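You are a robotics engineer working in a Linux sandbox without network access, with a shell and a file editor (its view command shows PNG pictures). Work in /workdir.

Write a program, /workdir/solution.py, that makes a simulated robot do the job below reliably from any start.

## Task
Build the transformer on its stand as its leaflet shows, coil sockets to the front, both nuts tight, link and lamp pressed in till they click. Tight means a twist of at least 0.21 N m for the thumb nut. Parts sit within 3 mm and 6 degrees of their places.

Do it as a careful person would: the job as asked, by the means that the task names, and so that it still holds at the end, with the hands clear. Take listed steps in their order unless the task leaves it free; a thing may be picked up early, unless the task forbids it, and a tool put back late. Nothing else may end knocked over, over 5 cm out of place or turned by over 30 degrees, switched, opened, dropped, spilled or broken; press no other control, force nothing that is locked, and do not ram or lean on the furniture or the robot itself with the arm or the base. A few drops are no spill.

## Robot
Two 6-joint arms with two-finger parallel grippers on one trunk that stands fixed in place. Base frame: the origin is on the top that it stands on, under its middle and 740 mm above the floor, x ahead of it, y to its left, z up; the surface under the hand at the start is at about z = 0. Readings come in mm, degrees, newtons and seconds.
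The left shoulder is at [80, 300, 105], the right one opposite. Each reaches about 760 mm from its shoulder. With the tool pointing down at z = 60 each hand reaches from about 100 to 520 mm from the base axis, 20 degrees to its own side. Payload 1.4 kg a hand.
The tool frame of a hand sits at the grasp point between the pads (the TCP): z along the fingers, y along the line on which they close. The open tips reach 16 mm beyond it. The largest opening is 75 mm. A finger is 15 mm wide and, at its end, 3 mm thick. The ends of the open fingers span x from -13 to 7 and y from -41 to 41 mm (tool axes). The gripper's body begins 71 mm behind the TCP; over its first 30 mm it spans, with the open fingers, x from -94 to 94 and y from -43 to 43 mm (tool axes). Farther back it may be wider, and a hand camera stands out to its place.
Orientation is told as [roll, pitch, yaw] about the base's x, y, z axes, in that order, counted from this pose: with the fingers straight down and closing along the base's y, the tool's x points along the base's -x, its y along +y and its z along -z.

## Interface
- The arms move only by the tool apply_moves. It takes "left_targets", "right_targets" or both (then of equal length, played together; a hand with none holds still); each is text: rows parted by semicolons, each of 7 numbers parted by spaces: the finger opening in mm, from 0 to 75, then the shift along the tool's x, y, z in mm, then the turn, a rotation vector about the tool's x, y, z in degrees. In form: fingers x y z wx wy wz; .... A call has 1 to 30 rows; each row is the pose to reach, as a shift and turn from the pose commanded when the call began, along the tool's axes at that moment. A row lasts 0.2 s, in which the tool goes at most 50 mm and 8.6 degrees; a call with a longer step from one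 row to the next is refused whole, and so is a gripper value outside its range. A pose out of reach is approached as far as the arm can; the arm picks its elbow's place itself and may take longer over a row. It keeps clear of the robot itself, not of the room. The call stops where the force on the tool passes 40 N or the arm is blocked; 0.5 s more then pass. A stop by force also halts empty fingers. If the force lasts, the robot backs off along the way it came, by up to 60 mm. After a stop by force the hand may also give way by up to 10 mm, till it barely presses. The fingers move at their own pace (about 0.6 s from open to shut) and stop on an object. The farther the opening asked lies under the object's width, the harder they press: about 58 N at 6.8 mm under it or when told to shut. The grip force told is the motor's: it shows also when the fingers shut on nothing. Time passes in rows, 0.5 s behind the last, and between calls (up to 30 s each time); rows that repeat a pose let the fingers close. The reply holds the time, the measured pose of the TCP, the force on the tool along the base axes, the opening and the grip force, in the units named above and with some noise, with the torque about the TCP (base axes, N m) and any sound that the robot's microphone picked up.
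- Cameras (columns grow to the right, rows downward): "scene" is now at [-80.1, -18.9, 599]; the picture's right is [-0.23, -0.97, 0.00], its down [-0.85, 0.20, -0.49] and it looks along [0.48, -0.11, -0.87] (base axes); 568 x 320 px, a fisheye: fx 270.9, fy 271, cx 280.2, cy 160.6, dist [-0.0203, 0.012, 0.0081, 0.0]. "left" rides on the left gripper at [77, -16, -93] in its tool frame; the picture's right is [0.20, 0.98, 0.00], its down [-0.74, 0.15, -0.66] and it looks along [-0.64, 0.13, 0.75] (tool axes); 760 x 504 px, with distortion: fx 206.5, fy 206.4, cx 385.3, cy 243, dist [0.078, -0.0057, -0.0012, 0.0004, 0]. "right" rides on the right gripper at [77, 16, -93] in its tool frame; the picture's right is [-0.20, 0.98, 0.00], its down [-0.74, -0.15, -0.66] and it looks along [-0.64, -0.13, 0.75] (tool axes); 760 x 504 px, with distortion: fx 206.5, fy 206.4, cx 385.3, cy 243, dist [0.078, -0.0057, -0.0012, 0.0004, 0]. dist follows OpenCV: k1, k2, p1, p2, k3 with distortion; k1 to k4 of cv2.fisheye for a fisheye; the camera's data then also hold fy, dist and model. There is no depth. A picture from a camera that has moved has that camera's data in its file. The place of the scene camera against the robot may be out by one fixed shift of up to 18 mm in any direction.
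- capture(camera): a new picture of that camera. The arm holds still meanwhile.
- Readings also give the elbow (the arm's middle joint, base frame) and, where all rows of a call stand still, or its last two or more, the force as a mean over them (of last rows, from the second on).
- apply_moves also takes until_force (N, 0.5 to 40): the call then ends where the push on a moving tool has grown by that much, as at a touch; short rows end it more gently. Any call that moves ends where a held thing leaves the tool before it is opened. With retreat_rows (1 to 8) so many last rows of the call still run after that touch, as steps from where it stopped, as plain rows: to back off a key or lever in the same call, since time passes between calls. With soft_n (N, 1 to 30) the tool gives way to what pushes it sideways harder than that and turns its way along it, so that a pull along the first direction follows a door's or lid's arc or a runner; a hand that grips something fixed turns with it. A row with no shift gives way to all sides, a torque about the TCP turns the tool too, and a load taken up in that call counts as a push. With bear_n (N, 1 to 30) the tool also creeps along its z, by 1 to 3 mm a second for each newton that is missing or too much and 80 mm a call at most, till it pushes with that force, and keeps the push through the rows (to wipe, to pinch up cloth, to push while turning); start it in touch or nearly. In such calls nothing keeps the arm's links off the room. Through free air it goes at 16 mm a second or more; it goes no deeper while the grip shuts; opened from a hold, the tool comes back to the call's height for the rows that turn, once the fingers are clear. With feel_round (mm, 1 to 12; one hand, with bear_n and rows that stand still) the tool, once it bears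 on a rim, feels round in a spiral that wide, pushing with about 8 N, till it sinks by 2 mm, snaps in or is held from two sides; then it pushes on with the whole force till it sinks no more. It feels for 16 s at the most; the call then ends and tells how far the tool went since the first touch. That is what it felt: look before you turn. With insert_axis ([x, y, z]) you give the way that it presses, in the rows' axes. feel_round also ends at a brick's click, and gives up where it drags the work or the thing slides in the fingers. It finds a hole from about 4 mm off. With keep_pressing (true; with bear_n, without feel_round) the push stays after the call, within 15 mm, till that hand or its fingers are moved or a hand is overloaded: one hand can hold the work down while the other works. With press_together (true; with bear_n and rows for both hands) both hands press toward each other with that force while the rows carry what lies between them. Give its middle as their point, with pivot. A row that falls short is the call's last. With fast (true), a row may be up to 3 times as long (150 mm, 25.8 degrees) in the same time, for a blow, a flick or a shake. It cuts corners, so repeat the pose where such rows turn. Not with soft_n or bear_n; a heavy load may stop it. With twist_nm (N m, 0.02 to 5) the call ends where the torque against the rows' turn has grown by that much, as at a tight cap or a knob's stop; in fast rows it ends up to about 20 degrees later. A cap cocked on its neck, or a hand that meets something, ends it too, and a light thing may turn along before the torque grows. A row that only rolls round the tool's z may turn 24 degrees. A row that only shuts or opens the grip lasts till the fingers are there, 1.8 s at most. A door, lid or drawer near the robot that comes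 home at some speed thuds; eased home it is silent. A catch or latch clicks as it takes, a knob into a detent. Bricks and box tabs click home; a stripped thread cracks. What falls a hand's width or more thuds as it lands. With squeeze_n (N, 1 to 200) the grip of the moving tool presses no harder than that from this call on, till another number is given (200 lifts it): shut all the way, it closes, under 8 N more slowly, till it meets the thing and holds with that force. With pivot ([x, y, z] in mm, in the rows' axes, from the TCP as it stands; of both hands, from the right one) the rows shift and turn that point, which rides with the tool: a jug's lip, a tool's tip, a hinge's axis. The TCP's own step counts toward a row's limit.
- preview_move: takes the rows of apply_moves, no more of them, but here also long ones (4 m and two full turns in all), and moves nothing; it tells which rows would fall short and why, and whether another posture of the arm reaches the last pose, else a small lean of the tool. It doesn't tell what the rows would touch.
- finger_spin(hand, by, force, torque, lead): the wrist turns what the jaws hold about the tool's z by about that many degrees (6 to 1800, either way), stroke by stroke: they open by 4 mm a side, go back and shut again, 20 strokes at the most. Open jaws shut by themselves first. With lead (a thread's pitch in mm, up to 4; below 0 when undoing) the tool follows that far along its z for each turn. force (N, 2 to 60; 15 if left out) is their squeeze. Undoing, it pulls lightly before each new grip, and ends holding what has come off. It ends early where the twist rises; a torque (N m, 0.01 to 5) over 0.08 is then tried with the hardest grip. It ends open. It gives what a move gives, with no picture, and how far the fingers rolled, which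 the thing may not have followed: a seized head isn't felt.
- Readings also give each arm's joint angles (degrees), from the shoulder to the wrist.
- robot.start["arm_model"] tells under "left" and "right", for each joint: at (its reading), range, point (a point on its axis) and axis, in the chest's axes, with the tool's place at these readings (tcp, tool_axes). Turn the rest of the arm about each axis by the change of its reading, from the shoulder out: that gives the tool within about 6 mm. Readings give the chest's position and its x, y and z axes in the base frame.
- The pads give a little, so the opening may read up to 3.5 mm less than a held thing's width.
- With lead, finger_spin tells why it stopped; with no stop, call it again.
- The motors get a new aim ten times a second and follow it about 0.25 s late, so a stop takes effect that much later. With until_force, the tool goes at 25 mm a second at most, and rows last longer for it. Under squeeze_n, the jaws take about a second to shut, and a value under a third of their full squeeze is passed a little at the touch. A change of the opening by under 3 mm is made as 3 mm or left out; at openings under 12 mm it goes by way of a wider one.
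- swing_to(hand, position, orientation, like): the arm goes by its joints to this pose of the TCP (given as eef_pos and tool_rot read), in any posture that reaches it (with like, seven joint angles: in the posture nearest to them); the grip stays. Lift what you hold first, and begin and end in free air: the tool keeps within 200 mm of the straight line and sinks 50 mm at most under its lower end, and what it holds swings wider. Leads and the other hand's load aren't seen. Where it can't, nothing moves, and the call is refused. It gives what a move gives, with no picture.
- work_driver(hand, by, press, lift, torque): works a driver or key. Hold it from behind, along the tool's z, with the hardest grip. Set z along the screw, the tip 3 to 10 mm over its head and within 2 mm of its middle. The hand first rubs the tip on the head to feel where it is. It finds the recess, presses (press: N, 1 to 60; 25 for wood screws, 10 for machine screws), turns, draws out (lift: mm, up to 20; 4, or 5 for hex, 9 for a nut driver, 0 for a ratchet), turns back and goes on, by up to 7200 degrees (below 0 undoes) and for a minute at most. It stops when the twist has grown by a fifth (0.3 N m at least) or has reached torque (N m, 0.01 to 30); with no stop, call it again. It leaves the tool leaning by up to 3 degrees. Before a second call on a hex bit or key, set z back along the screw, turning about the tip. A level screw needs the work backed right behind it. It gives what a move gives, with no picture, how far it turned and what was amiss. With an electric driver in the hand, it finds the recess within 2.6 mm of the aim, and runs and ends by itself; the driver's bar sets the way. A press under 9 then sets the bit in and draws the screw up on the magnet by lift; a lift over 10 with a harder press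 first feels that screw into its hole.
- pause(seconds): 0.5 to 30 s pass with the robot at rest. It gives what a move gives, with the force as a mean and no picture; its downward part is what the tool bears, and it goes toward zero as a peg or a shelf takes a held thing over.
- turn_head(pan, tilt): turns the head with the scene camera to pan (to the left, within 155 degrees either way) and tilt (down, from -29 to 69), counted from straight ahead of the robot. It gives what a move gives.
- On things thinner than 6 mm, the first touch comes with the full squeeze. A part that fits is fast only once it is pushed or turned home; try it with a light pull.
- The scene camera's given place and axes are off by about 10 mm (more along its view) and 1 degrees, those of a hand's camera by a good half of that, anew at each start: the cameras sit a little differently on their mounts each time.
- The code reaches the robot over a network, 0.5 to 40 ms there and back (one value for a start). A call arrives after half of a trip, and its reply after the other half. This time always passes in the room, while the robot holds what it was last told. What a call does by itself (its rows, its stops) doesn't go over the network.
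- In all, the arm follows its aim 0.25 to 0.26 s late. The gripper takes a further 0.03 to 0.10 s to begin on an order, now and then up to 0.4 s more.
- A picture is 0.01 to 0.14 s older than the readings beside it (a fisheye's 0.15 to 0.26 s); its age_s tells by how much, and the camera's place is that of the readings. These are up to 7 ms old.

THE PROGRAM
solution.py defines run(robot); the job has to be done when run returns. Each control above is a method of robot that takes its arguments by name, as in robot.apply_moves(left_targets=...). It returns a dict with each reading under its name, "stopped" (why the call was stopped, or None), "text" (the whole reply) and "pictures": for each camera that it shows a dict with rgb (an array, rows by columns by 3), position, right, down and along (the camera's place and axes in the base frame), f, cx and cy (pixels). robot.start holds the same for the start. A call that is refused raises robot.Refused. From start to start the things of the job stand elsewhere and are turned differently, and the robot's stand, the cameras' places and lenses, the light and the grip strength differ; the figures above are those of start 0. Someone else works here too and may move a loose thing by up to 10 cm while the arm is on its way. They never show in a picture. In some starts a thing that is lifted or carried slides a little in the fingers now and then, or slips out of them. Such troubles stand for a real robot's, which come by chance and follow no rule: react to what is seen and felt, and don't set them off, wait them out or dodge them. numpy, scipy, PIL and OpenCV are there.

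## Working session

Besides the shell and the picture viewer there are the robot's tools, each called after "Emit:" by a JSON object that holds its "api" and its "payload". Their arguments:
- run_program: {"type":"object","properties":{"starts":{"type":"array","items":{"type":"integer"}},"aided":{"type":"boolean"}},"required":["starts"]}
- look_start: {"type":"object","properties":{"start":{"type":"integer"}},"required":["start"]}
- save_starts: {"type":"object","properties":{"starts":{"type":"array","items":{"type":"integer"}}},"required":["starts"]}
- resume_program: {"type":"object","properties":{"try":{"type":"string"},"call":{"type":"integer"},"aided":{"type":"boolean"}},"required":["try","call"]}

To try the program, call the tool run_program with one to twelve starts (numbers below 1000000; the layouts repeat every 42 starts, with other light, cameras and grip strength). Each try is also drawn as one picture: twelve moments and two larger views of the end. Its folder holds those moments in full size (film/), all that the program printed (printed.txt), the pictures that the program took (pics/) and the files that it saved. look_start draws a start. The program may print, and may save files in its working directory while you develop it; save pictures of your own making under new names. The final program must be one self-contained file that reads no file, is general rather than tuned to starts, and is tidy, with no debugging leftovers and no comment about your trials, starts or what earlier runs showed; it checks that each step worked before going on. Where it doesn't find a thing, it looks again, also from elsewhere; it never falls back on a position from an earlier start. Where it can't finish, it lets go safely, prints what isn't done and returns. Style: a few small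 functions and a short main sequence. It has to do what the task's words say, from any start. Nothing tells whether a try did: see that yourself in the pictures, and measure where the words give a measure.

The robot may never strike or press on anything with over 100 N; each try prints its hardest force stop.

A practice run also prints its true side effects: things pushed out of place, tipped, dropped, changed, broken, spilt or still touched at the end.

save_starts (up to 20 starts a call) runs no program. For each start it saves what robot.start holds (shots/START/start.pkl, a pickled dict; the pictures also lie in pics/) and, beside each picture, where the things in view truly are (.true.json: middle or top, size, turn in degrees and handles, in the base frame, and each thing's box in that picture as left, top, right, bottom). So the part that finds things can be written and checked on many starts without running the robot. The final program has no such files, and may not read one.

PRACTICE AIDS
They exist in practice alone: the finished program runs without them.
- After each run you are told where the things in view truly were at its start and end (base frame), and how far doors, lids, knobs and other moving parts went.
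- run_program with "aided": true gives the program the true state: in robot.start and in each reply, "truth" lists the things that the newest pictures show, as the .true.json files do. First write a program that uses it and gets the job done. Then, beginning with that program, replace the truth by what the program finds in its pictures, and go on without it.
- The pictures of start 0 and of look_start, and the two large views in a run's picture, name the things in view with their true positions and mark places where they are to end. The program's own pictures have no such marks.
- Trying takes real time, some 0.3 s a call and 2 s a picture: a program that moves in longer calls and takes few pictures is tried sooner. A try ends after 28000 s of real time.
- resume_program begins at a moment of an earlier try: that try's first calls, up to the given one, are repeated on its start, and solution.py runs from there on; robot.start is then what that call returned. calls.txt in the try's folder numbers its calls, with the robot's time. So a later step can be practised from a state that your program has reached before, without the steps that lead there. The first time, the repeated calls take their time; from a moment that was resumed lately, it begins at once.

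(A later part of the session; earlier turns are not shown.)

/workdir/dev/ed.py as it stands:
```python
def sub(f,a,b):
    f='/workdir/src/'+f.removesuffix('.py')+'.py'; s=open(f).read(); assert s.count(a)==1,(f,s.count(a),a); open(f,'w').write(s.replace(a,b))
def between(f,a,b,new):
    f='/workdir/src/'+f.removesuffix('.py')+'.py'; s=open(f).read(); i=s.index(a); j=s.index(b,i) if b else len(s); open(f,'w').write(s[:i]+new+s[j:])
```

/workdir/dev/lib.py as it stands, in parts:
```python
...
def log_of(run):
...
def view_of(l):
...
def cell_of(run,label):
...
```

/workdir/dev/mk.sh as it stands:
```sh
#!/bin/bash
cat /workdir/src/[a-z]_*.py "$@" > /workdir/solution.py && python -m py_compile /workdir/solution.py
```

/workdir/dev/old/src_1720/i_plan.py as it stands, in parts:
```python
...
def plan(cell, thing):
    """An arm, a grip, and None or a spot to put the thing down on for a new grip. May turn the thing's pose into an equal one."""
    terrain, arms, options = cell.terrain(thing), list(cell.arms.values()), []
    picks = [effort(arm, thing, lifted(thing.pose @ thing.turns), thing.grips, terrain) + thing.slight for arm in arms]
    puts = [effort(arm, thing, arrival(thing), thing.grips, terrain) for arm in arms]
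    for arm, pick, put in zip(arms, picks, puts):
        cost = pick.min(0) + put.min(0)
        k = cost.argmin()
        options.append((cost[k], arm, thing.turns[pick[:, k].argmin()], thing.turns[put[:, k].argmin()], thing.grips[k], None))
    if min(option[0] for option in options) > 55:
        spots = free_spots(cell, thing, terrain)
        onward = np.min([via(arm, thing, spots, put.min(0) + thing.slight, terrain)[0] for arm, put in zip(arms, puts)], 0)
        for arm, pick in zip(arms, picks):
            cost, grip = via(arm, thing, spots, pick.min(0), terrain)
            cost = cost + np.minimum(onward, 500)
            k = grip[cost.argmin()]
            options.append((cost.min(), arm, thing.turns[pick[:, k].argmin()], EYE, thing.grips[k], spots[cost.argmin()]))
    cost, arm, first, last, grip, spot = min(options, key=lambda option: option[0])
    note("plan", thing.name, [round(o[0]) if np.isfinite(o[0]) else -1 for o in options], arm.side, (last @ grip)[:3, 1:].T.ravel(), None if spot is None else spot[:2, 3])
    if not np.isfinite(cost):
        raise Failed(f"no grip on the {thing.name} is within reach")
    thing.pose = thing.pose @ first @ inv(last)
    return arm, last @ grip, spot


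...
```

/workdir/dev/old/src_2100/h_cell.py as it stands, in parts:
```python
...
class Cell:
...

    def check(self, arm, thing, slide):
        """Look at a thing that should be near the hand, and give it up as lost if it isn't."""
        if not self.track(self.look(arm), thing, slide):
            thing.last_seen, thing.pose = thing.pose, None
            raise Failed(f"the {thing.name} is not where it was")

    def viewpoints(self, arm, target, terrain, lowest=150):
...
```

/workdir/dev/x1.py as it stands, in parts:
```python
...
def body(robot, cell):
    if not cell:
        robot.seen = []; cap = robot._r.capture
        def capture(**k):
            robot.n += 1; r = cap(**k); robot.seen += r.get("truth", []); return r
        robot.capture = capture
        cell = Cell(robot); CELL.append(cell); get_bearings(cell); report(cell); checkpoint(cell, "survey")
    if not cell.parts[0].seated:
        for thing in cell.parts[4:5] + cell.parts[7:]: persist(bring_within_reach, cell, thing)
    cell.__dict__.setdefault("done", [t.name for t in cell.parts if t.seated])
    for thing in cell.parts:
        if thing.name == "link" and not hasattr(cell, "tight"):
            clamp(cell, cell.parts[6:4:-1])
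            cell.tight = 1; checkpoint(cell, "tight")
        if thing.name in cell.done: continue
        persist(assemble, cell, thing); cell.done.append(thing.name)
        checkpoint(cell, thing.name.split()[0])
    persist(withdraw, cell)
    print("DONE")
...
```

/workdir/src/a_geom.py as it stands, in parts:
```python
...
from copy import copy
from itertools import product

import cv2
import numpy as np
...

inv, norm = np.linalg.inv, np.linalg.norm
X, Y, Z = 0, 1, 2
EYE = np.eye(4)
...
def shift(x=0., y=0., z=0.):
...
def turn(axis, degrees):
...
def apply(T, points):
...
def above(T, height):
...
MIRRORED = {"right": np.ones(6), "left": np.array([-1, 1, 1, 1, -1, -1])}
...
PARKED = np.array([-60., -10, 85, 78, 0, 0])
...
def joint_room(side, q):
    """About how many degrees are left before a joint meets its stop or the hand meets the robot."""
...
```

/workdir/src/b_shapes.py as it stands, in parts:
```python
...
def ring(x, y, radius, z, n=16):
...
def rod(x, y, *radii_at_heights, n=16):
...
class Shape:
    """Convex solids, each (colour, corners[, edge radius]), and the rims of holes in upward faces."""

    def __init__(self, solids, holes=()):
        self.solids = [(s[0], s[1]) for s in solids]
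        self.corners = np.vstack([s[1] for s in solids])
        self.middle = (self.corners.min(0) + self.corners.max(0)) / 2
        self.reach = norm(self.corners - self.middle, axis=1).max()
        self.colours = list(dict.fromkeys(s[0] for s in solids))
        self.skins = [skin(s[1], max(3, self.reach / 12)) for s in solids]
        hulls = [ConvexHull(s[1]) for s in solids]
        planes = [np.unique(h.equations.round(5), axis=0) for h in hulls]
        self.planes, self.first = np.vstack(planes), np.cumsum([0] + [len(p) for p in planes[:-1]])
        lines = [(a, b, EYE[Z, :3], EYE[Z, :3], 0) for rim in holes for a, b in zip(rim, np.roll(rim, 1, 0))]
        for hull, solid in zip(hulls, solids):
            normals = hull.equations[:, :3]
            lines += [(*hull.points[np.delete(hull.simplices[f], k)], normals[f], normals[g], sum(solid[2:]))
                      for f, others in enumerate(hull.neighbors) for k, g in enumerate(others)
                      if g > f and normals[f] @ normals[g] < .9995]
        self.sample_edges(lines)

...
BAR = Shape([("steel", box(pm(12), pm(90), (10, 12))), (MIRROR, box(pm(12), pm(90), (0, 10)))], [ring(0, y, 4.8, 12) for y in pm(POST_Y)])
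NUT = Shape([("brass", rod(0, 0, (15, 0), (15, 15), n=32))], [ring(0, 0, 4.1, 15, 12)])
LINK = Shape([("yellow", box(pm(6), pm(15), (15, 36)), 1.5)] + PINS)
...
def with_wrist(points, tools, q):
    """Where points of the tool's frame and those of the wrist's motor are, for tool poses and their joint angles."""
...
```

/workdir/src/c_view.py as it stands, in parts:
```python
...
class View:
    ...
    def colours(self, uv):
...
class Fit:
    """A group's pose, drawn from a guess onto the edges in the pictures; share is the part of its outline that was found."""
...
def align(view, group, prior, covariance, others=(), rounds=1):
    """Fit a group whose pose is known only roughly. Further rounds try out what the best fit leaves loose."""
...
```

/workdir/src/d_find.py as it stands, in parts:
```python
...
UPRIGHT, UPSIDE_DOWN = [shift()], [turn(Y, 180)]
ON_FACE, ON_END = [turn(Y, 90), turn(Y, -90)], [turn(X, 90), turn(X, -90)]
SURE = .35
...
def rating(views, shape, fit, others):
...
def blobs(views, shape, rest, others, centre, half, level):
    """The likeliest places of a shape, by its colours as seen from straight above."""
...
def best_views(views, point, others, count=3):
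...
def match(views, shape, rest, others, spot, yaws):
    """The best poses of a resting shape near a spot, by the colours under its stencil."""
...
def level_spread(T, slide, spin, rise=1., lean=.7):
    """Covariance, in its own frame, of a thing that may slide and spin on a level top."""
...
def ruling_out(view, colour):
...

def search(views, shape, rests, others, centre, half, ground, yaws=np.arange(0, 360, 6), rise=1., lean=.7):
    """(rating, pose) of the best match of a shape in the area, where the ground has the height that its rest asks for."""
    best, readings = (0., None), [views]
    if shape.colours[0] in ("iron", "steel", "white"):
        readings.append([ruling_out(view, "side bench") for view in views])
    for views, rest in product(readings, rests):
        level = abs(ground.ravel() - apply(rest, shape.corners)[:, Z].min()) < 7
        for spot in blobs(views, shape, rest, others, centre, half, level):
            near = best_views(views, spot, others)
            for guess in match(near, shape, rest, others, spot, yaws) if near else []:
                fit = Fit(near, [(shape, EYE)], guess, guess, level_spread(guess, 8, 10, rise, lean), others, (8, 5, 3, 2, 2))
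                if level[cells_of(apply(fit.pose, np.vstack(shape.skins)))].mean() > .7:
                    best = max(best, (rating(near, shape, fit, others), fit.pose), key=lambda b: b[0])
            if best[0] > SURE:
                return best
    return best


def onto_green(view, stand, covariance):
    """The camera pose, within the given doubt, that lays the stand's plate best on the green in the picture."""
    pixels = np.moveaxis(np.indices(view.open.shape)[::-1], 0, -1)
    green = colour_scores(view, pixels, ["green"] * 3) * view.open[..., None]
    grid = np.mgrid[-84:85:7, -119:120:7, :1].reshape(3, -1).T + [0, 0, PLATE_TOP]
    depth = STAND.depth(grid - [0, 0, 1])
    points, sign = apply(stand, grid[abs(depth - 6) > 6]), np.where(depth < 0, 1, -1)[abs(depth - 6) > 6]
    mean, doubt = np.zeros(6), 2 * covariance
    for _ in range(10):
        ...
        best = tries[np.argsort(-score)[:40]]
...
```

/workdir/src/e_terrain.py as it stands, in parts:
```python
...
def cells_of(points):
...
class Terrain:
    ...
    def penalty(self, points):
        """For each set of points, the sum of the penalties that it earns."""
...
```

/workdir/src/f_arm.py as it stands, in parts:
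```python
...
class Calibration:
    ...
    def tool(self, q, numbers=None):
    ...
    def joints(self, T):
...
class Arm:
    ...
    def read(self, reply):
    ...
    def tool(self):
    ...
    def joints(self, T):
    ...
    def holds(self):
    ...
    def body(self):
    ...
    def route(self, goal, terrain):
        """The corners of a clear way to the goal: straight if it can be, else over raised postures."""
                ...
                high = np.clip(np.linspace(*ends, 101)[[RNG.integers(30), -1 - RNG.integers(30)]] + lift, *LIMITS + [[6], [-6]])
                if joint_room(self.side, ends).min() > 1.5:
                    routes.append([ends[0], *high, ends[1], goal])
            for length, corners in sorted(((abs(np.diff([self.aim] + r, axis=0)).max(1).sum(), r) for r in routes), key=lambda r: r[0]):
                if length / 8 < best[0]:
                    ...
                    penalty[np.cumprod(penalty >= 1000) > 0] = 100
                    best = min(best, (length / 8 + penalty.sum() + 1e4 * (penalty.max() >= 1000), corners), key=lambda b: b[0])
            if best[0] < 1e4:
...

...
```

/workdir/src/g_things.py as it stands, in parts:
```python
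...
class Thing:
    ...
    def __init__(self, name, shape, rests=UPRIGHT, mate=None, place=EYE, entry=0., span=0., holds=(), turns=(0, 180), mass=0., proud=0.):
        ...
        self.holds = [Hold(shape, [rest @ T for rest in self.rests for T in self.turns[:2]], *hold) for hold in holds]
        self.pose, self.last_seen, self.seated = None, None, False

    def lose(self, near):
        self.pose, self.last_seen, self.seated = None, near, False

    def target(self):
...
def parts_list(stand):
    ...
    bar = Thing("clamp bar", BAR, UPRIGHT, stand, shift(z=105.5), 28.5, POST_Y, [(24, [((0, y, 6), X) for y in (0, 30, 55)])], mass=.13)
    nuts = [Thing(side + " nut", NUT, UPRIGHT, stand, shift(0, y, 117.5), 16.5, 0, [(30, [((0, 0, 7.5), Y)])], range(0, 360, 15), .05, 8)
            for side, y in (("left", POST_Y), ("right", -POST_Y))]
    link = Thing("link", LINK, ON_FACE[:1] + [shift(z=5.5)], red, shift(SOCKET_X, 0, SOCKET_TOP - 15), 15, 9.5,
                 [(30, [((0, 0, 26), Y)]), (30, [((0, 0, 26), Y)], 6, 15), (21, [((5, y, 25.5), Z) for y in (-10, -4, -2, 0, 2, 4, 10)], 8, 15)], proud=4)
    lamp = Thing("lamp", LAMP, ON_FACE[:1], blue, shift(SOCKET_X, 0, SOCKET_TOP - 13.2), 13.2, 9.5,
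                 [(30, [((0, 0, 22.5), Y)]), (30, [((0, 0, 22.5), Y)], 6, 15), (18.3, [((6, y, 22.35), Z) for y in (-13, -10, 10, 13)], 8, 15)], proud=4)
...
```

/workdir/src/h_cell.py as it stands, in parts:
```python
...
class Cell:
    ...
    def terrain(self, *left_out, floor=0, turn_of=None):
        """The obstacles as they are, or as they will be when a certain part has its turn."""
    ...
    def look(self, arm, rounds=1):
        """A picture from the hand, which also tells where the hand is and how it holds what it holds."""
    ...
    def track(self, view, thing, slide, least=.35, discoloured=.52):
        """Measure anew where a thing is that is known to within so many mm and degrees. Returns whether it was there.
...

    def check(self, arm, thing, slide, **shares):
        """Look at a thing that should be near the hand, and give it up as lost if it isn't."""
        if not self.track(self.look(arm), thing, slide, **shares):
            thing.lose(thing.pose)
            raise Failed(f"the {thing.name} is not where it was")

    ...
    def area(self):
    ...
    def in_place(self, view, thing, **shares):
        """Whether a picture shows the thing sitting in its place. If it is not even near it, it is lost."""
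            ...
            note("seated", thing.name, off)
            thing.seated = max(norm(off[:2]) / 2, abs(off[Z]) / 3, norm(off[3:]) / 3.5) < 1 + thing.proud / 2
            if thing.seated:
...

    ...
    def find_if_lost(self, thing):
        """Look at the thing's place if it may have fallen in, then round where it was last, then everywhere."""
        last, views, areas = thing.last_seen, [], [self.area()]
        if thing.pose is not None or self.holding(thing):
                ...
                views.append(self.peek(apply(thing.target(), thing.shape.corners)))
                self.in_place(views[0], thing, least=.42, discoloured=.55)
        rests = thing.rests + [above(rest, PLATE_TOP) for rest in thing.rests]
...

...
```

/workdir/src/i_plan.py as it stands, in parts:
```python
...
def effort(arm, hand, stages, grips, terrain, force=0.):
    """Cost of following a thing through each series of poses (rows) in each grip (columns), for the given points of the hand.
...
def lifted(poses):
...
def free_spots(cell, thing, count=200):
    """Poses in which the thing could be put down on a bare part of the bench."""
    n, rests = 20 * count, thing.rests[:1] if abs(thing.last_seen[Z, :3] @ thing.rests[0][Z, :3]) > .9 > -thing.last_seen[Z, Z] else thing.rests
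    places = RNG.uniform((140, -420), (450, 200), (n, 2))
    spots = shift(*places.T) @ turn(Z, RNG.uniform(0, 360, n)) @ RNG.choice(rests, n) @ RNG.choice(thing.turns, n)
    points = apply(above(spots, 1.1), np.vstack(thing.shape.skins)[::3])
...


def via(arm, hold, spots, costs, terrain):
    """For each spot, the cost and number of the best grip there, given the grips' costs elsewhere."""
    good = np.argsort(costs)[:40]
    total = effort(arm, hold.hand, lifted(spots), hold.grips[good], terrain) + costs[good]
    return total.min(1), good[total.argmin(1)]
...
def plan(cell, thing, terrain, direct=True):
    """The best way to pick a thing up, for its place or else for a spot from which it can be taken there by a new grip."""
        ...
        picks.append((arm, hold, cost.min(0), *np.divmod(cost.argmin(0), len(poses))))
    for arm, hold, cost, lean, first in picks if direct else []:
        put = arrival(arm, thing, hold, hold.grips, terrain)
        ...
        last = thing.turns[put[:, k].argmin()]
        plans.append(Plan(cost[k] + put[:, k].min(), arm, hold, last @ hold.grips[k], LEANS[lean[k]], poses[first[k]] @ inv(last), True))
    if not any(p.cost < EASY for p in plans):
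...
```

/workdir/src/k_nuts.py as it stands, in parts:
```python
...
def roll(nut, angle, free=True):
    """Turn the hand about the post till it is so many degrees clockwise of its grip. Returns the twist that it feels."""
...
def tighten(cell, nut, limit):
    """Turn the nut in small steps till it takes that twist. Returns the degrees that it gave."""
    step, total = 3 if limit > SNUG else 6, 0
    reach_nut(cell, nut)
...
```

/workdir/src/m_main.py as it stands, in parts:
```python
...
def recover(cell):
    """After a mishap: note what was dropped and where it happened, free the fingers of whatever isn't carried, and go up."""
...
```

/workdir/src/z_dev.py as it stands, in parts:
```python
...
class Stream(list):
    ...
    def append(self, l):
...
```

```bash
cd /workdir; export OMP_NUM_THREADS=1; cat > dev/z23.py <<'EOF'
exec(open('/workdir/dev/lib.py').read())
def nut(r,h,R=15,H=15): return Shape([("brass", rod(0, 0, (R, h), (R, H), n=32)),("brass", rod(0,0,(r,0),(r,h),n=24))], [ring(0, 0, 4.1, H, 12), ring(0,0,4.1,0,12)])
s=nut(9,5); FL=shift(z=15)@turn(Y,180)
def cmp(v,T,sl=2):
    out=[]
    for sh,P in((NUT,T),(s,T),(s,T@FL)):
        f=align(v,[(sh,EYE)],P,level_spread(P,sl,.1,.7,1)); out+=[f.share,f.support,rating([v],sh,f,[])]
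    return np.round(out,2)
for run in sorted(glob.glob('/workdir/runs/025_*')):
    run=run.split('/')[-1]; L=log_of(run); n=-1
    for i,l in enumerate(L):
        n+=l[0]=='look'
        if l[0]=='track' and 'nut' in l[1] and L[i-1][0]=='look' and l[2]>.35:
            print(run,n,cmp(view_of(L[i-1]),dict(L[i-1][12])[l[1]]))
    if run=='025_start4':
        looks=[l for l in L if l[0]=='look']; print('peek',cmp(view_of(looks[68]),dict(looks[70][12])['right nut'],4))
EOF
python dev/z23.py
```

```text
025_start1 47 [ 0.57 37.03  0.46  0.65 40.39  0.58  0.26 22.34  0.2 ]
025_start1 48 [ 0.54 35.51  0.45  0.64 40.52  0.56  0.22 19.39  0.2 ]
025_start1 56 [ 0.62 40.06  0.52  0.73 45.63  0.6   0.28 24.35  0.22]
025_start1 57 [ 0.61 40.19  0.53  0.69 43.51  0.62  0.22 19.57  0.18]
025_start11 45 [ 0.62 41.21  0.54  0.71 45.17  0.64  0.24 21.25  0.16]
025_start11 46 [ 0.61 41.62  0.52  0.72 46.51  0.64  0.22 20.14  0.17]
025_start11 54 [ 0.65 41.91  0.55  0.73 45.58  0.68  0.26 22.85  0.2 ]
025_start11 55 [ 0.67 44.76  0.62  0.75 47.76  0.73  0.19 17.36  0.14]
025_start15 49 [ 0.61 41.26  0.52  0.76 48.44  0.69  0.31 25.99  0.27]
025_start15 50 [ 0.6  39.47  0.51  0.78 52.37  0.71  0.28 21.93  0.25]
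025_start15 59 [ 0.57 38.86  0.48  0.73 46.69  0.65  0.26 22.12  0.22]
025_start15 60 [ 0.57 37.51  0.48  0.72 48.53  0.66  0.27 21.25  0.25]
025_start18 58 [ 0.54 36.83  0.46  0.65 41.76  0.59  0.18 16.09  0.15]
025_start18 59 [ 0.48 33.03  0.39  0.63 40.96  0.55  0.23 19.65  0.19]
025_start18 67 [ 0.67 45.07  0.58  0.75 48.39  0.67  0.23 20.61  0.17]
025_start18 68 [ 0.68 46.71  0.57  0.75 48.94  0.65  0.23 20.72  0.19]
025_start21 49 [ 0.61 41.38  0.55  0.77 49.29  0.73  0.26 21.93  0.24]
025_start21 50 [ 0.63 41.49  0.56  0.81 54.17  0.77  0.37 29.15  0.34]
025_start21 58 [ 0.61 41.92  0.51  0.76 48.91  0.67  0.38 32.48  0.34]
025_start21 59 [ 0.62 41.09  0.53  0.75 51.12  0.68  0.17 13.53  0.13]
025_start3 53 [ 0.75 49.66  0.69  0.83 57.05  0.8   0.34 26.28  0.29]
025_start3 54 [ 0.68 41.15  0.56  0.79 51.53  0.63  0.22 15.96  0.2 ]
025_start3 62 [ 0.57 37.58  0.49  0.75 49.89  0.68  0.3  23.08  0.28]
025_start3 63 [ 0.56 35.06  0.51  0.64 42.09  0.62  0.17 12.55  0.15]
025_start33 54 [ 0.57 38.2   0.5   0.71 44.87  0.65  0.25 21.65  0.19]
025_start33 55 [ 0.57 38.02  0.5   0.72 45.38  0.67  0.29 23.93  0.25]
025_start33 63 [ 0.63 43.19  0.57  0.75 48.55  0.73  0.25 22.05  0.21]
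025_start33 64 [ 0.58 39.9   0.52  0.74 48.19  0.72  0.34 28.6   0.3 ]
025_start35 52 [ 0.6  41.41  0.51  0.76 49.48  0.69  0.35 30.2   0.29]
025_start35 53 [ 0.62 41.73  0.5   0.79 53.04  0.65  0.34 28.01  0.29]
025_start35 61 [ 0.65 42.08  0.58  0.73 50.38  0.71  0.22 17.31  0.19]
025_start35 62 [ 0.66 41.01  0.56  0.74 49.72  0.68  0.2  14.32  0.18]
025_start4 56 [ 0.64 43.96  0.53  0.8  51.58  0.69  0.32 27.12  0.29]
025_start4 57 [ 0.59 39.72  0.48  0.77 52.16  0.66  0.28 22.77  0.26]
025_start4 65 [ 0.63 42.02  0.55  0.75 47.73  0.68  0.3  26.82  0.2 ]
025_start4 66 [ 0.63 42.3   0.56  0.73 46.5   0.68  0.23 20.74  0.18]
025_start4 69 [ 0.51 33.8   0.28  0.39 24.41  0.19  0.61 55.02  0.49]
025_start4 70 [ 0.47 31.6   0.24  0.35 22.66  0.28  0.57 52.19  0.51]
peek [ 0.61 39.32  0.49  0.68 42.36  0.52  0.75 65.39  0.69]
025_start40 48 [ 0.59 39.77  0.5   0.76 48.7   0.69  0.35 28.13  0.29]
025_start40 49 [ 0.75 48.81  0.66  0.81 55.13  0.77  0.25 19.41  0.22]
025_start40 57 [ 0.66 44.81  0.54  0.78 50.44  0.7   0.25 22.28  0.21]
025_start40 58 [ 0.6  40.64  0.49  0.7  45.19  0.63  0.26 21.75  0.23]
025_start7 49 [ 0.67 43.95  0.59  0.77 48.01  0.7   0.3  26.29  0.23]
025_start7 50 [ 0.61 41.01  0.5   0.76 48.13  0.65  0.29 25.31  0.23]
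025_start7 58 [ 0.76 49.63  0.64  0.9  56.44  0.77  0.37 31.6   0.3 ]
025_start7 59 [ 0.78 51.6   0.69  0.92 58.24  0.83  0.35 30.57  0.29]
025_start8 48 [ 0.65 45.5   0.52  0.8  52.57  0.69  0.27 23.97  0.22]
025_start8 49 [ 0.69 48.19  0.56  0.87 56.94  0.75  0.33 28.19  0.29]
025_start8 57 [ 0.62 40.64  0.51  0.65 40.89  0.56  0.2  17.58  0.13]
025_start8 58 [ 0.51 34.64  0.44  0.59 37.7   0.53  0.15 13.18  0.12]
```

```bash
cd /workdir; export OMP_NUM_THREADS=1; cat > dev/z24.py <<'EOF'
exec(open('/workdir/dev/lib.py').read())
c=cell_of('025_start11','mishap755'); a=c.arms['left']
print(a.q,a.aim,a.tool()[:3,3],joint_room('left',a.q),a.opening,a.width)
t=c.terrain(); body=a.body()[::2]
for h in (0,5,10,20,30,50,70):
    q=a.model.joints(above(a.model.tool(a.q),h)); p=with_wrist(body,a.model.tool(q)[None],q[None]); pen=t.penalty(p)
    bad=p[0][p[0][:,2]<t.layers[1][0][cells_of(p[0])]]
    print(h,q,joint_room('left',q),pen,bad[:3])
g=PARKED*MIRRORED['left']; p=with_wrist(body,a.model.tool(g)[None],g[None]); print(t.penalty(p),joint_room('left',g),a.model.tool(g)[:3,3], p[0][p[0][:,2]<t.layers[1][0][cells_of(p[0])]][:5])
cv2.imwrite('/workdir/pics/s.png',np.uint8((t.top*1.2+c.litter*60).clip(0,255))[::-2,::-2])
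EOF
python dev/z24.py; grep -n "^ck\|^plan\|^press" runs/025_start11/notes.txt | cut -c1-60 | grep -v "press [0-9]"
```

```text
[-85.64  42.93  66.8   65.67 -42.8   97.18] [-85.64  42.93  66.8   65.67 -42.8   97.18] [ 246.83 -159.41  109.69] 1.307735630343906 40 39.8
0 [-85.64  42.93  66.8   65.67 -42.8   97.18] 1.3077433114794417 [2] []
5 [-85.63  42.8   65.88  66.71 -42.8   97.19] 1.1160514078371762 [2] []
10 [-85.63  42.69  64.93  67.77 -42.8   97.2 ] 0.9283783634709977 [2] []
20 [-85.62  42.55  62.9   69.93 -42.8   97.21] 0.565341776259281 [2] []
30 [-85.6   42.52  60.68  72.17 -42.8   97.23] 0.21912490411300212 [0] []
50 [-85.58  42.84  55.59  76.92 -42.8   97.26] -0.4210556899314568 [0] []
70 [-85.56  43.8   49.32  82.2  -42.8   97.29] -0.9892146010432512 [0] []
[0] 10.0 [192.53 526.07 251.49] []
27:ck survey 37
28:plan clamp bar 38.0 right 0 [-1.    0.   -0.    0.    0.3
29:plan link 40.0 right 0 [  0.     1.     0.     0.71   0. 
30:plan lamp 52.0 left 0 [ -0.    -1.     0.     0.71  -0.  
31:plan core 25.0 left 0 [ 0.    1.    0.    0.71  0.   -0.7
61:ck core 72
62:plan red coil 48.0 left 0 [ 1.    0.   -0.   -0.   -0.61 
99:ck red 108
100:plan blue coil 15.0 right 0 [-1.    0.    0.    0.    0.
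137:ck blue 143
138:plan yoke 14.0 right 0 [-1.    0.    0.    0.    0.38 -0
164:ck yoke 167
165:plan clamp bar 38.0 right 0 [-1.    0.    0.    0.    0.
196:ck clamp 199
197:plan left nut 18.0 right 0 [-0.97  0.26  0.    0.07  0.2
286:ck left 345
287:plan right nut 20.0 right 0 [-0.87  0.5  -0.    0.13  0.
372:ck right 475
488:ck tight 676
489:plan link 40.0 right 0 [  0.     1.     0.     0.71   0.
519:pressing link 12.468285759593055 right 0.0 35.0
530:ck link 726
531:plan lamp 50.0 left 0 [ -0.    -1.     0.     0.71  -0. 
562:pressing lamp 12.79362622828948 right 0.0 35.0
564:ck mishap755 755
565:pressing lamp 12.79362622828948 right 0.0 35.0
567:ck mishap755 755
568:pressing lamp 12.79362622828948 right 0.0 35.0
570:ck mishap755 755
571:pressing lamp 12.79362622828948 right 0.0 35.0
573:ck mishap755 755
574:pressing lamp 12.79362622828948 right 0.0 35.0
576:ck mishap755 755
577:pressing lamp 12.79362622828948 right 0.0 35.0
579:ck mishap755 755
```

```bash
cd /workdir; grep -h "^said" runs/025_*/notes.txt | sed 's/row [0-9]*/row/' | cut -c1-150 | sort | uniq -c | sort -rn; for r in 40 15 7 8 21 35 3 1; do echo "== $r"; grep -v "^settle\|^stroke\|^ck" runs/025_start$r/notes.txt | grep -B7 -A7 "^mishap .*\(not where\|not seen\|reach\)" | cut -c1-120; done
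```

```text
     21 said ['heard: snap']
      6 said ['stopped in row (right hand): the held thing left the tool; the commanded pose is now the measured one']
      1 said ['stopped in row (left hand): the held thing left the tool; the commanded pose is now the measured one']
      1 said ['right hand out of reach, approached as far as the arm can: row (row 12: joint 4 at its end (1 is at the shoulder); short by 8.0 mm and 1.0 degr
== 40
inserted blue coil 0
look 33 right 0.63 386 fix [-0.07  0.09 -0.27]
track blue coil 0.6 147 0.92 [ 0.37 -1.03  0.37  0.3  -0.    0.4 ]
seated blue coil [ 0.37 -1.03  0.37  0.3  -0.    0.4 ]
plan yoke 16.0 right 0 [-1.    0.   -0.    0.    0.38 -0.92 -0.   -4.02 19.7 ] 0.0 True
look 34 right 0.54 354 fix [0.25 0.39 0.19]
track yoke 0.19 18 -0.12 [-10.68   0.29   0.03   0.    -0.12   2.56]
mishap the yoke is not where it was
find yoke 0 None 0
look 35 right 0.58 248 fix [0.1  0.09 0.24]
find yoke 0.81 [ 473.75 -276.71   -0.11] 0
plan yoke 25.0 right 0 [ 1.    0.    0.    0.    0.38 -0.92 -0.   -4.02 19.7 ] 0.0 True
look 36 right 0.50 567 fix [0.02 0.24 0.04]
track yoke 0.69 86 0.86 [-0.38  0.04 -0.23  0.03  0.12  0.03]
look 37 right 0.42 406 fix [0.01 0.16 0.21]
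== 15
lower 16.4 0 [ 0.03 -0.05 16.44]
lower 10.4 0 [ 0.05 -0.05 10.94]
lower 4.4 0 [-0.05  0.04  4.95]
lower 2 0 [-0.01  0.    3.15]
inserted lamp 0
look 91 right 0.48 462 fix [ 0.71 -0.48 -0.35]
track lamp 0.35 30 0.06 [ 0.31 -0.85 -1.02  0.26  0.15 -0.05]
mishap the lamp is not seen to sit in its place
look 92 left 0.49 394 fix [-0.03 -0.07  0.73]
track lamp 0.65 51 0.26 [-0.18 -0.   -0.09  0.01 -0.12  0.3 ]
seated lamp [-0.18 -0.   -0.09  0.01 -0.12  0.3 ]
pressing lamp 12.258179907133636 right 0.0 37.5
look 93 right 0.50 610 fix [-0.04  0.3  -0.12]
look 94 right 0.52 635 fix [ 0.18 -0.01  0.14]
press 6 [-0.5   0.77  0.2   0.36  0.09  0.04] [-0.3, 0.6, 8.1]
== 7
inserted core 0
look 12 right 0.58 241 fix [ 0.59 -0.32 -0.63]
track core 0.64 168 0.96 [ 0.75 -0.14  0.01  0.02  0.04 -0.16]
seated core [ 0.75 -0.14  0.01  0.02  0.04 -0.16]
plan red coil 17.0 right 0 [ 1.  0.  0.  0.  0. -1.  0.  0. 42.] 0.0 True
look 13 right 0.57 131 fix [-0.15  0.24  0.09]
track red coil 0.09 24 -0.15 [-0.85  1.78 -0.13 -0.04 -0.05  0.35]
mishap the red coil is not where it was
find red coil 0 None 0
look 14 right 0.47 43 fix [0. 0. 0.]
find red coil 0.58 [ 182.99 -455.15    0.08] 0
plan red coil 21.0 right 0 [ 1.  0.  0.  0.  0. -1.  0.  0. 42.] 0.0 True
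look 15 right 0.51 46 fix [0. 0. 0.]
track red coil 0.7 183 0.93 [ 1.04 -0.95  0.12 -0.01  0.03  0.02]
look 16 right 0.47 33 fix [0. 0. 0.]
--
lower 15.8 0 [ 0.32 -0.18 15.75]
lower 9.8 0 [ 0.37 -0.31 11.04]
lower 4.5 0 [-0.31  0.19  6.82]
lower 2 0 [-0.17 -0.24  4.19]
inserted lamp 0
look 100 right 0.50 512 fix [ 0.3  -0.47  1.16]
track lamp 0.33 28 0.02 [-0.2   0.11 -1.71  0.09 -0.16 -0.54]
mishap the lamp is not seen to sit in its place
look 101 right 0.52 231 fix [-0.21  0.2  -0.25]
track lamp 0.49 43 0.56 [-2.19  1.5  -0.42  0.11 -0.4   1.52]
seated lamp [-2.19  1.5  -0.42  0.11 -0.4   1.52]
pressing lamp 65.24714529132538 right -24.0 40.0
look 102 right 0.54 631 fix [-0.09  0.2  -0.6 ]
look 103 right 0.52 602 fix [-0.25 -0.07 -0.52]
press 6 [-1.81  0.22 -0.66  0.09 -0.15  0.31] [2.0, 0.5, 6.4]
== 8
inserted red coil 0
look 27 right 0.50 247 fix [ 0.39  0.26 -0.37]
track red coil 0.59 154 0.98 [-0.77 -0.03  0.06 -0.4   0.18 -0.11]
seated red coil [-0.77 -0.03  0.06 -0.4   0.18 -0.11]
plan blue coil 14.0 right 0 [-1.    0.    0.    0.    0.26 -0.97  0.    0.   42.  ] 0.0 True
look 28 right 0.56 271 fix [-0.16 -0.15 -0.01]
track blue coil 0.05 15 -0.17 [-0.89 -0.97 -0.08  0.02 -0.01 -0.21]
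mishap the blue coil is not where it was
find blue coil 0 None 0
look 29 right 0.77 73 fix [-0.08  0.08 -0.07]
find blue coil 0.61 [189.78  97.43   0.05] 0
plan blue coil 15.0 right 0 [-1.    0.    0.    0.    0.26 -0.97  0.    0.   42.  ] 0.0 True
look 30 right 0.42 29 fix [0. 0. 0.]
track blue coil 0.64 181 0.92 [-0.29 -0.2   0.02  0.47  0.2   0.01]
look 31 right 0.41 24 fix [0. 0. 0.]
--
look 67 left 0.55 586 fix [-0.01  0.13  0.09]
tight left nut 0.12 60 0.14
look 68 right 0.62 580 fix [ 0.04 -0.04 -0.08]
tight right nut 0.45 9 0.47
look 69 left 0.56 603 fix [ 0.1  -0.03 -0.16]
tight left nut 0.45 72 0.47
said ['right hand out of reach, approached as far as the arm can: row 12 (row 12: joint 4 at its end (1 is at the should
mishap the right arm's move is out of reach
look 70 right 0.59 557 fix [ 0.07 -0.08 -0.  ]
tight right nut 0.45 6 0.83
look 71 left 0.58 637 fix [ 0.13  0.16 -0.28]
tight left nut 0.45 6 0.47
plan link 52.0 right 2 [ 0.    0.    1.   -0.92  0.38 -0.   14.7  -8.02 25.5 ] 0.0 False
look 72 right 0.49 593 fix [ 0.14  0.25 -0.34]
track link 0.58 65 0.95 [ 0.22 -1.02 -0.61  0.23  0.18 -0.41]
--
lower 6.9 0 [ 2.04  2.68 13.07]
lower 10.1 1 [ 1.71  0.07 12.77]
lower 6.3 1 [ 0.8  -0.14  8.96]
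lower 2.5 1 [0.67 0.02 5.39]
inserted lamp 0
look 95 right 0.45 464 fix [ 0.25  0.3  -0.15]
track lamp 0.26 23 -0.08 [-0.19 -0.74 -1.37  0.07 -0.14 -0.35]
mishap the lamp is not seen to sit in its place
look 96 left 0.53 516 fix [-0.11  0.14  0.5 ]
track lamp 0.75 64 0.48 [-0.94 -0.66 -0.2  -0.13 -0.3   1.25]
seated lamp [-0.94 -0.66 -0.2  -0.13 -0.3   1.25]
pressing lamp 12.313295615107505 right 0.0 37.5
look 97 right 0.49 584 fix [-0.18  0.14 -0.14]
look 98 right 0.49 575 fix [-0.25  0.34 -0.44]
press 6 [ 0.39 -0.06 -0.7  -0.21  0.02  0.25] [-1.0, 1.4, 7.7]
== 21
miss [-0.11 -0.38  1.72 -0.17 -0.38  1.73]
lower 8.2 0 [-0.13 -0.02  8.24]
lower 2.2 0 [ 0.48 -0.06  3.96]
lower -2.0 0 [0.12 0.38 1.17]
inserted core 1
look 21 left 0.55 276 fix [ 0.06 -0.39 -0.27]
track core 0.32 55 1.0 [-0.51  0.12 -0.08 -0.01  0.09  0.06]
mishap the core is not seen to sit in its place
look 22 left 0.50 283 fix [ 0.28 -0.14  0.05]
track core 0.57 82 0.76 [-0.29  0.56 -0.28  0.11 -0.01  0.15]
seated core [-0.29  0.56 -0.28  0.11 -0.01  0.15]
plan red coil 23.0 left 0 [ 1.    0.   -0.   -0.   -0.61 -0.79  0.    7.61 51.92] 0.0 True
look 23 left 0.00 0 fix [0. 0. 0.]
track red coil 0.15 46 -0.15 [-9.63 -3.86  0.71  0.14 -0.16 -0.02]
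mishap the red coil is not where it was
find red coil 0 None 0
look 24 right 0.54 348 fix [-0.18  0.1   0.05]
find red coil 0.62 [ 222.94 -236.3     0.11] 0
plan red coil 23.0 left 0 [ 1.    0.   -0.   -0.   -0.79 -0.61  0.   13.49 52.35] 0.0 True
look 25 left 0.00 0 fix [0. 0. 0.]
track red coil 0.66 202 0.95 [-0.42  0.09 -0.03  0.1   0.17 -0.13]
look 26 left 0.00 0 fix [0. 0. 0.]
== 35
inserted red coil 0
look 25 right 0.61 272 fix [ 0.21  0.04 -0.29]
track red coil 0.61 162 0.96 [-0.02 -0.6   0.42 -0.59  0.14 -0.17]
seated red coil [-0.02 -0.6   0.42 -0.59  0.14 -0.17]
plan blue coil 15.0 right 0 [-1.    0.    0.    0.    0.26 -0.97  0.    0.   42.  ] 0.0 True
look 26 right 0.00 0 fix [0. 0. 0.]
track blue coil 0.05 14 -0.18 [-2.3   2.59  0.29 -0.03 -0.03 -0.81]
mishap the blue coil is not where it was
find blue coil 0 None 0
look 27 left 0.56 104 fix [-0.21 -0.04 -0.07]
find blue coil 0.73 [195.85 211.77   0.52] 0
plan blue coil 19.0 right 0 [-1.    0.    0.    0.    0.61 -0.79 -0.   -7.61 51.92] 0.0 True
look 28 right 0.00 0 fix [0. 0. 0.]
track blue coil 0.62 188 0.91 [-0.59 -0.22 -0.32 -0.05 -0.01 -0.2 ]
look 29 right 0.00 0 fix [0. 0. 0.]
--
lower 1.2 2 [0.35 0.39 5.65]
lower 1.7 3 [ 0.25 -1.63  4.1 ]
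lower -2.0 3 [-0.06 -0.12  1.56]
inserted clamp bar 0
look 45 right 0.65 261 fix [ 0.14 -0.57  0.23]
track clamp bar 0.82 97 0.43 [-0.16 -2.06  0.24  0.03 -0.   -0.24]
seated clamp bar [-0.16 -2.06  0.24  0.03 -0.   -0.24]
mishap the clamp bar is not seen to sit in its place
plan clamp bar 40.0 left 0 [ 1.   -0.    0.   -0.   -0.61 -0.79  0.    8.83 17.5 ] 0.0 True
look 46 left 0.64 224 fix [ 0.3  -0.47  0.2 ]
track clamp bar 0.77 120 0.64 [ 0.13  0.38 -0.19 -0.03 -0.05 -0.01]
look 47 left 0.60 214 fix [ 0.29 -0.57  0.07]
track clamp bar 0.69 121 0.63 [-0.05  0.67  0.1   0.01  0.05 -0.09]
width 23.2
grip 0.7 [ 0.52 -0.59  0.99  0.26  0.1  -0.27]
== 3
inserted clamp bar 0
look 50 right 0.60 297 fix [0.13 0.12 0.1 ]
track clamp bar 0.62 122 0.44 [ 0.8  -0.72  0.08  0.05 -0.02 -0.11]
seated clamp bar [ 0.8  -0.72  0.08  0.05 -0.02 -0.11]
plan left nut 24.0 right 0 [-1.    0.    0.    0.    0.5  -0.87 -0.   -6.25 18.33] 0.0 True
look 51 right 0.54 158 fix [-0.07 -0.09 -0.29]
track left nut 0.02 2 -0.2 [ 0.15 -0.03 -0.    0.    0.01  0.  ]
mishap the left nut is not where it was
find left nut 0 None 0
look 52 right 0.58 156 fix [-0.31  0.08 -0.01]
find left nut 0.54 [ 192.39 -287.34    0.18] 0
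plan left nut 53.0 left 0 [  0.26   0.97   0.     0.68  -0.18  -0.71 -11.61   3.11  19.52] 0.0 True
look 53 left 0.00 0 fix [0. 0. 0.]
track left nut 0.75 49 0.92 [-0.94  0.53 -0.17 -0.04 -0.28 -0.01]
look 54 left 0.00 0 fix [0. 0. 0.]
== 1
inserted blue coil 0
look 28 right 0.61 348 fix [ 0.23  0.07 -0.33]
track blue coil 0.52 123 0.94 [ 0.26 -0.57  0.42  0.1   0.01 -0.11]
seated blue coil [ 0.26 -0.57  0.42  0.1   0.01 -0.11]
plan yoke 19.0 right 0 [-1.    0.    0.    0.    0.26 -0.97 -0.   -2.72 20.14] 0.0 True
look 29 right 0.51 26 fix [0. 0. 0.]
track yoke 0.32 41 0.93 [-0.71 -0.64 -0.21 -0.05  0.02  0.08]
mishap the yoke is not where it was
find yoke 0 None 0
look 30 right 0.43 66 fix [ 0.74 -0.21  0.25]
find yoke 0.42 [ 454.12 -572.7    -0.14] 0
plan yoke 24.0 right 0 [-1.    0.   -0.    0.    0.5  -0.87 -0.   -6.25 20.83] 0.0 True
look 31 right 0.58 18 fix [0. 0. 0.]
track yoke 0.47 60 0.87 [-0.21 -0.85 -0.73 -0.14  0.01 -0.24]
look 32 right 0.61 13 fix [0. 0. 0.]
```

```bash
cd /workdir; cat > /tmp/e2.py <<'EOF'
exec(open('/workdir/dev/ed.py').read())
sub('b_shapes','''NUT = Shape([("brass", rod(0, 0, (15, 0), (15, 15), n=32))], [ring(0, 0, 4.1, 15, 12)])''',
'''NUT = Shape([("brass", rod(0, 0, (15, 5), (15, 15), n=32)), ("brass", rod(0, 0, (9, 0), (9, 5), n=24))],
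            [ring(0, 0, 4.1, 15, 12)], [ring(0, 0, 4.1, 0, 12)])''')
sub('b_shapes','''and the rims of holes in upward faces."""

    def __init__(self, solids, holes=()):''','''and the rims of holes in upward and downward faces."""

    def __init__(self, solids, holes=(), holes_below=()):''')
sub('b_shapes','''        lines = [(a, b, EYE[Z, :3], EYE[Z, :3], 0) for rim in holes for a, b in zip(rim, np.roll(rim, 1, 0))]
''','''        lines = [(a, b, facing, facing, 0) for rims, facing in ((holes, EYE[Z, :3]), (holes_below, -EYE[Z, :3]))
                 for rim in rims for a, b in zip(rim, np.roll(rim, 1, 0))]
''')
between('d_find','def search(','def onto_green','''def search(views, shape, rests, others, centre, half, ground, yaws=np.arange(0, 360, 6), rise=1., lean=.7):
    """(rating, pose) of the best match of a shape in the area, where the ground has the height that its rest asks for."""
    def level(rest):
        return abs(ground.ravel() - apply(rest, shape.corners)[:, Z].min()) < 7

    def examine(views, rest, spot):
        near, found = best_views(views, spot, others), []
        for guess in match(near, shape, rest, others, spot, yaws) if near and level(rest)[cells_of(spot)] else []:
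            fit = Fit(near, [(shape, EYE)], guess, guess, level_spread(guess, 8, 10, rise, lean), others, (8, 5, 3, 2, 2))
            if level(rest)[cells_of(apply(fit.pose, np.vstack(shape.skins)))].mean() > .7:
                found.append((rating(near, shape, fit, others), fit.pose))
        return found

    found, readings = [(0., None)], [views]
    if shape.colours[0] in ("iron", "steel", "white"):
        readings.append([ruling_out(view, "side bench") for view in views])
    for views, rest in product(readings, rests):
        for spot in blobs(views, shape, rest, others, centre, half, level(rest)):
            found += examine(views, rest, spot)
            if max(map(first, found)) > SURE:
                return max(found + [f for other in rests if other is not rest for f in examine(views, other, spot)], key=first)
    return max(found, key=first)


''')
sub('a_geom','from itertools import product\n','from itertools import product\nfrom operator import itemgetter\n')
sub('a_geom','inv, norm = np.linalg.inv, np.linalg.norm','inv, norm, first = np.linalg.inv, np.linalg.norm, itemgetter(0)')
sub('f_arm','key=lambda r: r[0])','key=first)')
sub('f_arm','key=lambda b: b[0])','key=first)')
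sub('h_cell','key=lambda option: option[0])','key=first)')
s=open('/workdir/src/i_plan.py').read().replace('lean, first in','lean, turned in').replace('first[k]','turned[k]'); open('/workdir/src/i_plan.py','w').write(s)
sub('f_arm','if joint_room(self.side, ends).min() > 1.5:','if joint_room(self.side, ends).min() > min(1.5, joint_room(self.side, self.aim) - .2):')
sub('g_things','''NUT, UPRIGHT, stand, shift(0, y, 117.5), 16.5, 0, [(30, [((0, 0, 7.5), Y)])], range(0, 360, 15), .05, 8)''',
'''NUT, UPRIGHT + ON_FACE[:1] + UPSIDE_DOWN, stand, shift(0, y, 117.5), 16.5, 0, [(30, [((0, 0, 7.5), Y)])], np.arange(0, 360, 15).reshape(2, -1).T.ravel(), .05, 8)''')
sub('g_things','ON_FACE[:1] + [shift(z=5.5)], red','ON_FACE[:1] + [shift(z=5.5)] + ON_END[:1], red')
sub('g_things','LAMP, ON_FACE[:1], blue','LAMP, ON_FACE[:1] + ON_END[:1], blue')
sub('g_things','''        self.pose, self.last_seen, self.seated = None, None, False

    def lose(self, near):
        self.pose, self.last_seen, self.seated = None, near, False
''','''        self.lose(None)

    def lose(self, near, views=()):
        """Forget where it is. It was last near that pose, and these pictures were taken since."""
        self.pose, self.last_seen, self.views, self.seated = None, near, list(views), False
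''')
sub('h_cell','''    def check(self, arm, thing, slide, **shares):
        """Look at a thing that should be near the hand, and give it up as lost if it isn't."""
        if not self.track(self.look(arm), thing, slide, **shares):
            thing.lose(thing.pose)
''','''    def check(self, arm, thing, slide):
        """Look at a thing that should be near the hand, and give it up as lost if it isn't."""
        view = self.look(arm)
        if not self.track(view, thing, slide, .47 if thing.shape is NUT else .35):
            thing.lose(thing.pose, [view])
''')
sub('h_cell','last, views, areas = thing.last_seen, [], [self.area()]','last, views, areas = thing.last_seen, list(thing.views), [self.area()]')
sub('h_cell','self.in_place(views[0], thing','self.in_place(views[-1], thing')
sub('h_cell','max(norm(off[:2]) / 2, abs','max(norm(off[:2]) / (2.6 if thing.entry else 1.7), abs')
sub('i_plan','''    n, rests = 20 * count, thing.rests[:1] if abs(thing.last_seen[Z, :3] @ thing.rests[0][Z, :3]) > .9 > -thing.last_seen[Z, Z] else thing.rests
''','''    n, usual = 20 * count, abs(thing.last_seen[Z, :3] @ thing.rests[0][Z, :3]) > .9 > -thing.last_seen[Z, Z]
    rests = thing.rests[:1] if usual else [rest for rest in thing.rests if rest[Z, Z] > -.9]
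''')
sub('i_plan','RNG.choice(thing.turns, n)','RNG.choice(thing.turns[:2], n)')
sub('k_nuts','step, total = 3 if limit','step, total = 2 if limit')
s=open('/workdir/dev/x1.py').read().replace('''    if not cell.parts[0].seated:''','''    elif "mishap" in open("/workdir/dev/resume.txt").read(): recover(cell)
    if not cell.parts[0].seated:'''); open('/workdir/dev/x1.py','w').write(s)
EOF
python /tmp/e2.py && dev/mk.sh dev/x1.py; export OMP_NUM_THREADS=1; cat > dev/z25.py <<'EOF'
exec(open('/workdir/dev/lib.py').read())
def note(*a): 
    if a[0]=='plan': print(*a)
c=cell_of('025_start11','mishap755'); a=c.arms['left']
t=time.time(); print(np.round(a.route(PARKED*MIRRORED['left'],c.terrain())),time.time()-t)
for p in c.parts: print(p.name,[len(h.grips) for h in p.holds])
c=cell_of('025_start4','mishap421'); recover_=0
for arm in c.arms.values(): arm.held=None
nut=c.parts[6]
for r in nut.rests:
    nut.pose=shift(251,-313)@turn(Z,30)@r; t=time.time(); plan(c,nut,c.terrain(nut)); print(time.time()-t)
nut.pose=None
for th in c.parts[7:]:
    keep=th.pose
    for yaw in (0,60,130,200):
        th.pose=shift(251,-313)@turn(Z,yaw)@th.rests[-1]; t=time.time(); plan(c,th,c.terrain(th))
    th.pose=keep
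EOF
python dev/z25.py
```

```text
[[-86.  43.  67.  66. -43.  97.]
 [-81.  16.  75.  77. -43.  93.]
 [ 52. -26.  80.  69.  -5.   7.]
 [ 60. -10.  85.  78.  -0.   0.]
 [ 60. -10.  85.  78.  -0.  -0.]] 0.5094122886657715
core [474]
red coil [691]
blue coil [691]
yoke [104]
clamp bar [119]
left nut [406]
right nut [406]
link [300, 300, 336]
lamp [168, 168, 281]
plan right nut 14.0 right 0 [-0.87  0.5  -0.    0.13  0.22 -0.97 -2.2  -3.81 23.92] 0.0 True
2.576918601989746
plan right nut 34.0 right 0 [ -0.87   0.5   -0.     0.48   0.84  -0.26  -8.21 -14.22  11.9 ] 0.0 True
2.230045795440674
plan right nut inf right 0 [ 0.  1.  0.  0.  0.  1.  0.  0. -3.] 0.0 True
4.518981695175171
plan link 529.0 right 2 [  0.   -0.   -1.    0.    1.   -0.    5.  -19.   25.5] 0.0 False
plan link 523.0 right 2 [  0.    -0.    -1.    -0.13   0.99  -0.     6.04 -17.93  25.5 ] 0.0 False
plan link 521.0 right 2 [ 0.    0.    1.   -0.26 -0.97  0.    8.24 14.07 25.5 ] 0.0 False
plan link 523.0 right 2 [ 0.    0.    1.    0.13 -0.99  0.    3.37 16.39 25.5 ] 0.0 False
plan lamp 524.0 right 2 [  0.    -0.    -1.     0.13   0.99  -0.     4.37 -25.39  22.35] 0.0 False
plan lamp 522.0 right 2 [-0.   -0.   -1.    0.13 -0.99  0.    4.11 24.38 22.35] 0.0 False
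plan lamp 76.0 right 2 [ 0.    0.    1.   -0.79 -0.61  0.   17.5  18.83 22.35] 0.0 False
plan lamp 523.0 right 2 [  0.     0.     1.     0.     1.    -0.     6.   -22.5   22.35] 0.0 False
```

```bash
cd /workdir; cat > /tmp/e3.py <<'EOF'
exec(open('/workdir/dev/ed.py').read())
sub('i_plan','''    good = np.argsort(costs)[:40]
''','''    good = np.argsort(costs)[:max(1, (costs < 150).sum())]
    good = np.r_[good[:25], good[25::1 + len(good) // 40]]
''')
EOF
python /tmp/e3.py; export OMP_NUM_THREADS=1; python dev/z25.py | tail -14
```

```text
plan right nut 14.0 right 0 [-0.87  0.5  -0.    0.13  0.22 -0.97 -2.2  -3.81 23.92] 0.0 True
2.9656028747558594
plan right nut 34.0 right 0 [ -0.87   0.5   -0.     0.48   0.84  -0.26  -8.21 -14.22  11.9 ] 0.0 True
2.705341339111328
plan right nut inf right 0 [ 0.  1.  0.  0.  0.  1.  0.  0. -3.] 0.0 True
4.85155725479126
plan link 529.0 right 2 [  0.   -0.   -1.    0.    1.   -0.    5.  -19.   25.5] 0.0 False
plan link 523.0 right 2 [  0.    -0.    -1.    -0.13   0.99  -0.     6.04 -17.93  25.5 ] 0.0 False
plan link 74.0 right 2 [-0.    0.   -1.   -0.71 -0.71  0.   13.84 18.84 25.5 ] 0.0 False
plan link 523.0 right 2 [ 0.    0.    1.    0.13 -0.99  0.    3.37 16.39 25.5 ] 0.0 False
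plan lamp 524.0 right 2 [  0.    -0.    -1.     0.13   0.99  -0.     4.37 -25.39  22.35] 0.0 False
plan lamp 61.0 right 2 [  0.     0.     1.    -0.71   0.71  -0.    14.84 -21.84  22.35] 0.0 False
plan lamp 76.0 right 2 [ 0.    0.    1.   -0.79 -0.61  0.   17.5  18.83 22.35] 0.0 False
plan lamp 523.0 right 2 [  0.     0.     1.     0.     1.    -0.     6.   -22.5   22.35] 0.0 False
```

```bash
cd /workdir; export OMP_NUM_THREADS=1; cat > dev/z26.py <<'EOF'
exec(open('/workdir/dev/lib.py').read())
c=cell_of('025_start4','mishap421')
for arm in c.arms.values(): arm.held=None
arm=c.arms['right']
def show(th,h,rest,yaws=(0,45,90,135,180,225,270,315)):
    poses=shift(251,-313)@turn(Z,np.array(yaws))@rest
    cost=effort(arm,h.hand,lifted(poses),h.grips,c.terrain(th)).min(0)+h.costs
    g=h.grips; ang=np.degrees(np.arctan2(g[:,0,2],g[:,2,2] if abs(g[0,1,1])>.5 else g[:,1,2])).round()
    print(th.name,rest[2,:3].round(),{int(a):int(cost[ang==a].min()) for a in np.unique(ang) if np.isfinite(cost[ang==a].min())})
nut=c.parts[6]
for r in nut.rests: show(nut,nut.holds[0],r)
for th in c.parts[7:]:
    for r in (th.rests[0],th.rests[0]@turn(Z,180),th.rests[-1],th.rests[-1]@turn(Z,180)): show(th,th.holds[2],r)
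EOF
python dev/z26.py
```

```text
right nut [0. 0. 1.] {-173: 2, -165: 2, -158: 3, -150: 5, -142: 8, -135: 9, 135: 9, 142: 8, 150: 5, 158: 3, 165: 2, 172: 2, 180: 1}
right nut [-1.  0.  0.] {45: 8, 53: 6, 60: 5, 68: 3, 75: 2, 82: 2, 90: 1, 98: 2, 105: 3, 112: 4, 120: 5, 128: 6, 135: 7}
right nut [-0.  0. -1.] {-45: 15, -38: 14, -30: 9, -22: 8, -15: 7, -8: 4, 0: 4, 7: 4, 15: 7, 23: 8, 30: 9, 38: 14, 45: 15}
link [-1.  0.  0.] {}
link [1. 0. 0.] {-135: 31, -128: 29, -120: 27, -113: 23, -105: 21, -97: 23, -90: 23, -82: 20, -75: 24, -68: 25, -60: 26, -52: 27, -45: 29}
link [0. 1. 0.] {-172: 31, -165: 19, -158: 24, -150: 20, -142: 34, -135: 48, 142: 30, 150: 30, 158: 30, 165: 22, 172: 20, 180: 21}
link [ 0. -1.  0.] {-52: 39, -45: 37, -38: 31, -30: 25, -22: 28, -15: 29, -7: 21, 0: 22, 7: 31, 15: 24, 23: 25, 45: 37}
lamp [-1.  0.  0.] {}
lamp [1. 0. 0.] {-135: 21, -128: 22, -120: 21, -113: 16, -105: 19, -97: 19, -90: 20, -82: 22, -75: 22, -68: 22, -60: 22, -52: 20, -45: 20}
lamp [0. 1. 0.] {-172: 21, -165: 21, -158: 22, -150: 23, -142: 25, -135: 32, -128: 37, 128: 29, 135: 30, 142: 29, 150: 22, 158: 22, 165: 22, 172: 21, 180: 22}
lamp [ 0. -1.  0.] {-52: 28, -45: 25, -38: 24, -30: 22, -22: 20, -15: 22, -7: 21, 0: 20, 7: 21, 15: 19, 23: 19, 30: 22, 38: 23, 45: 25}
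```

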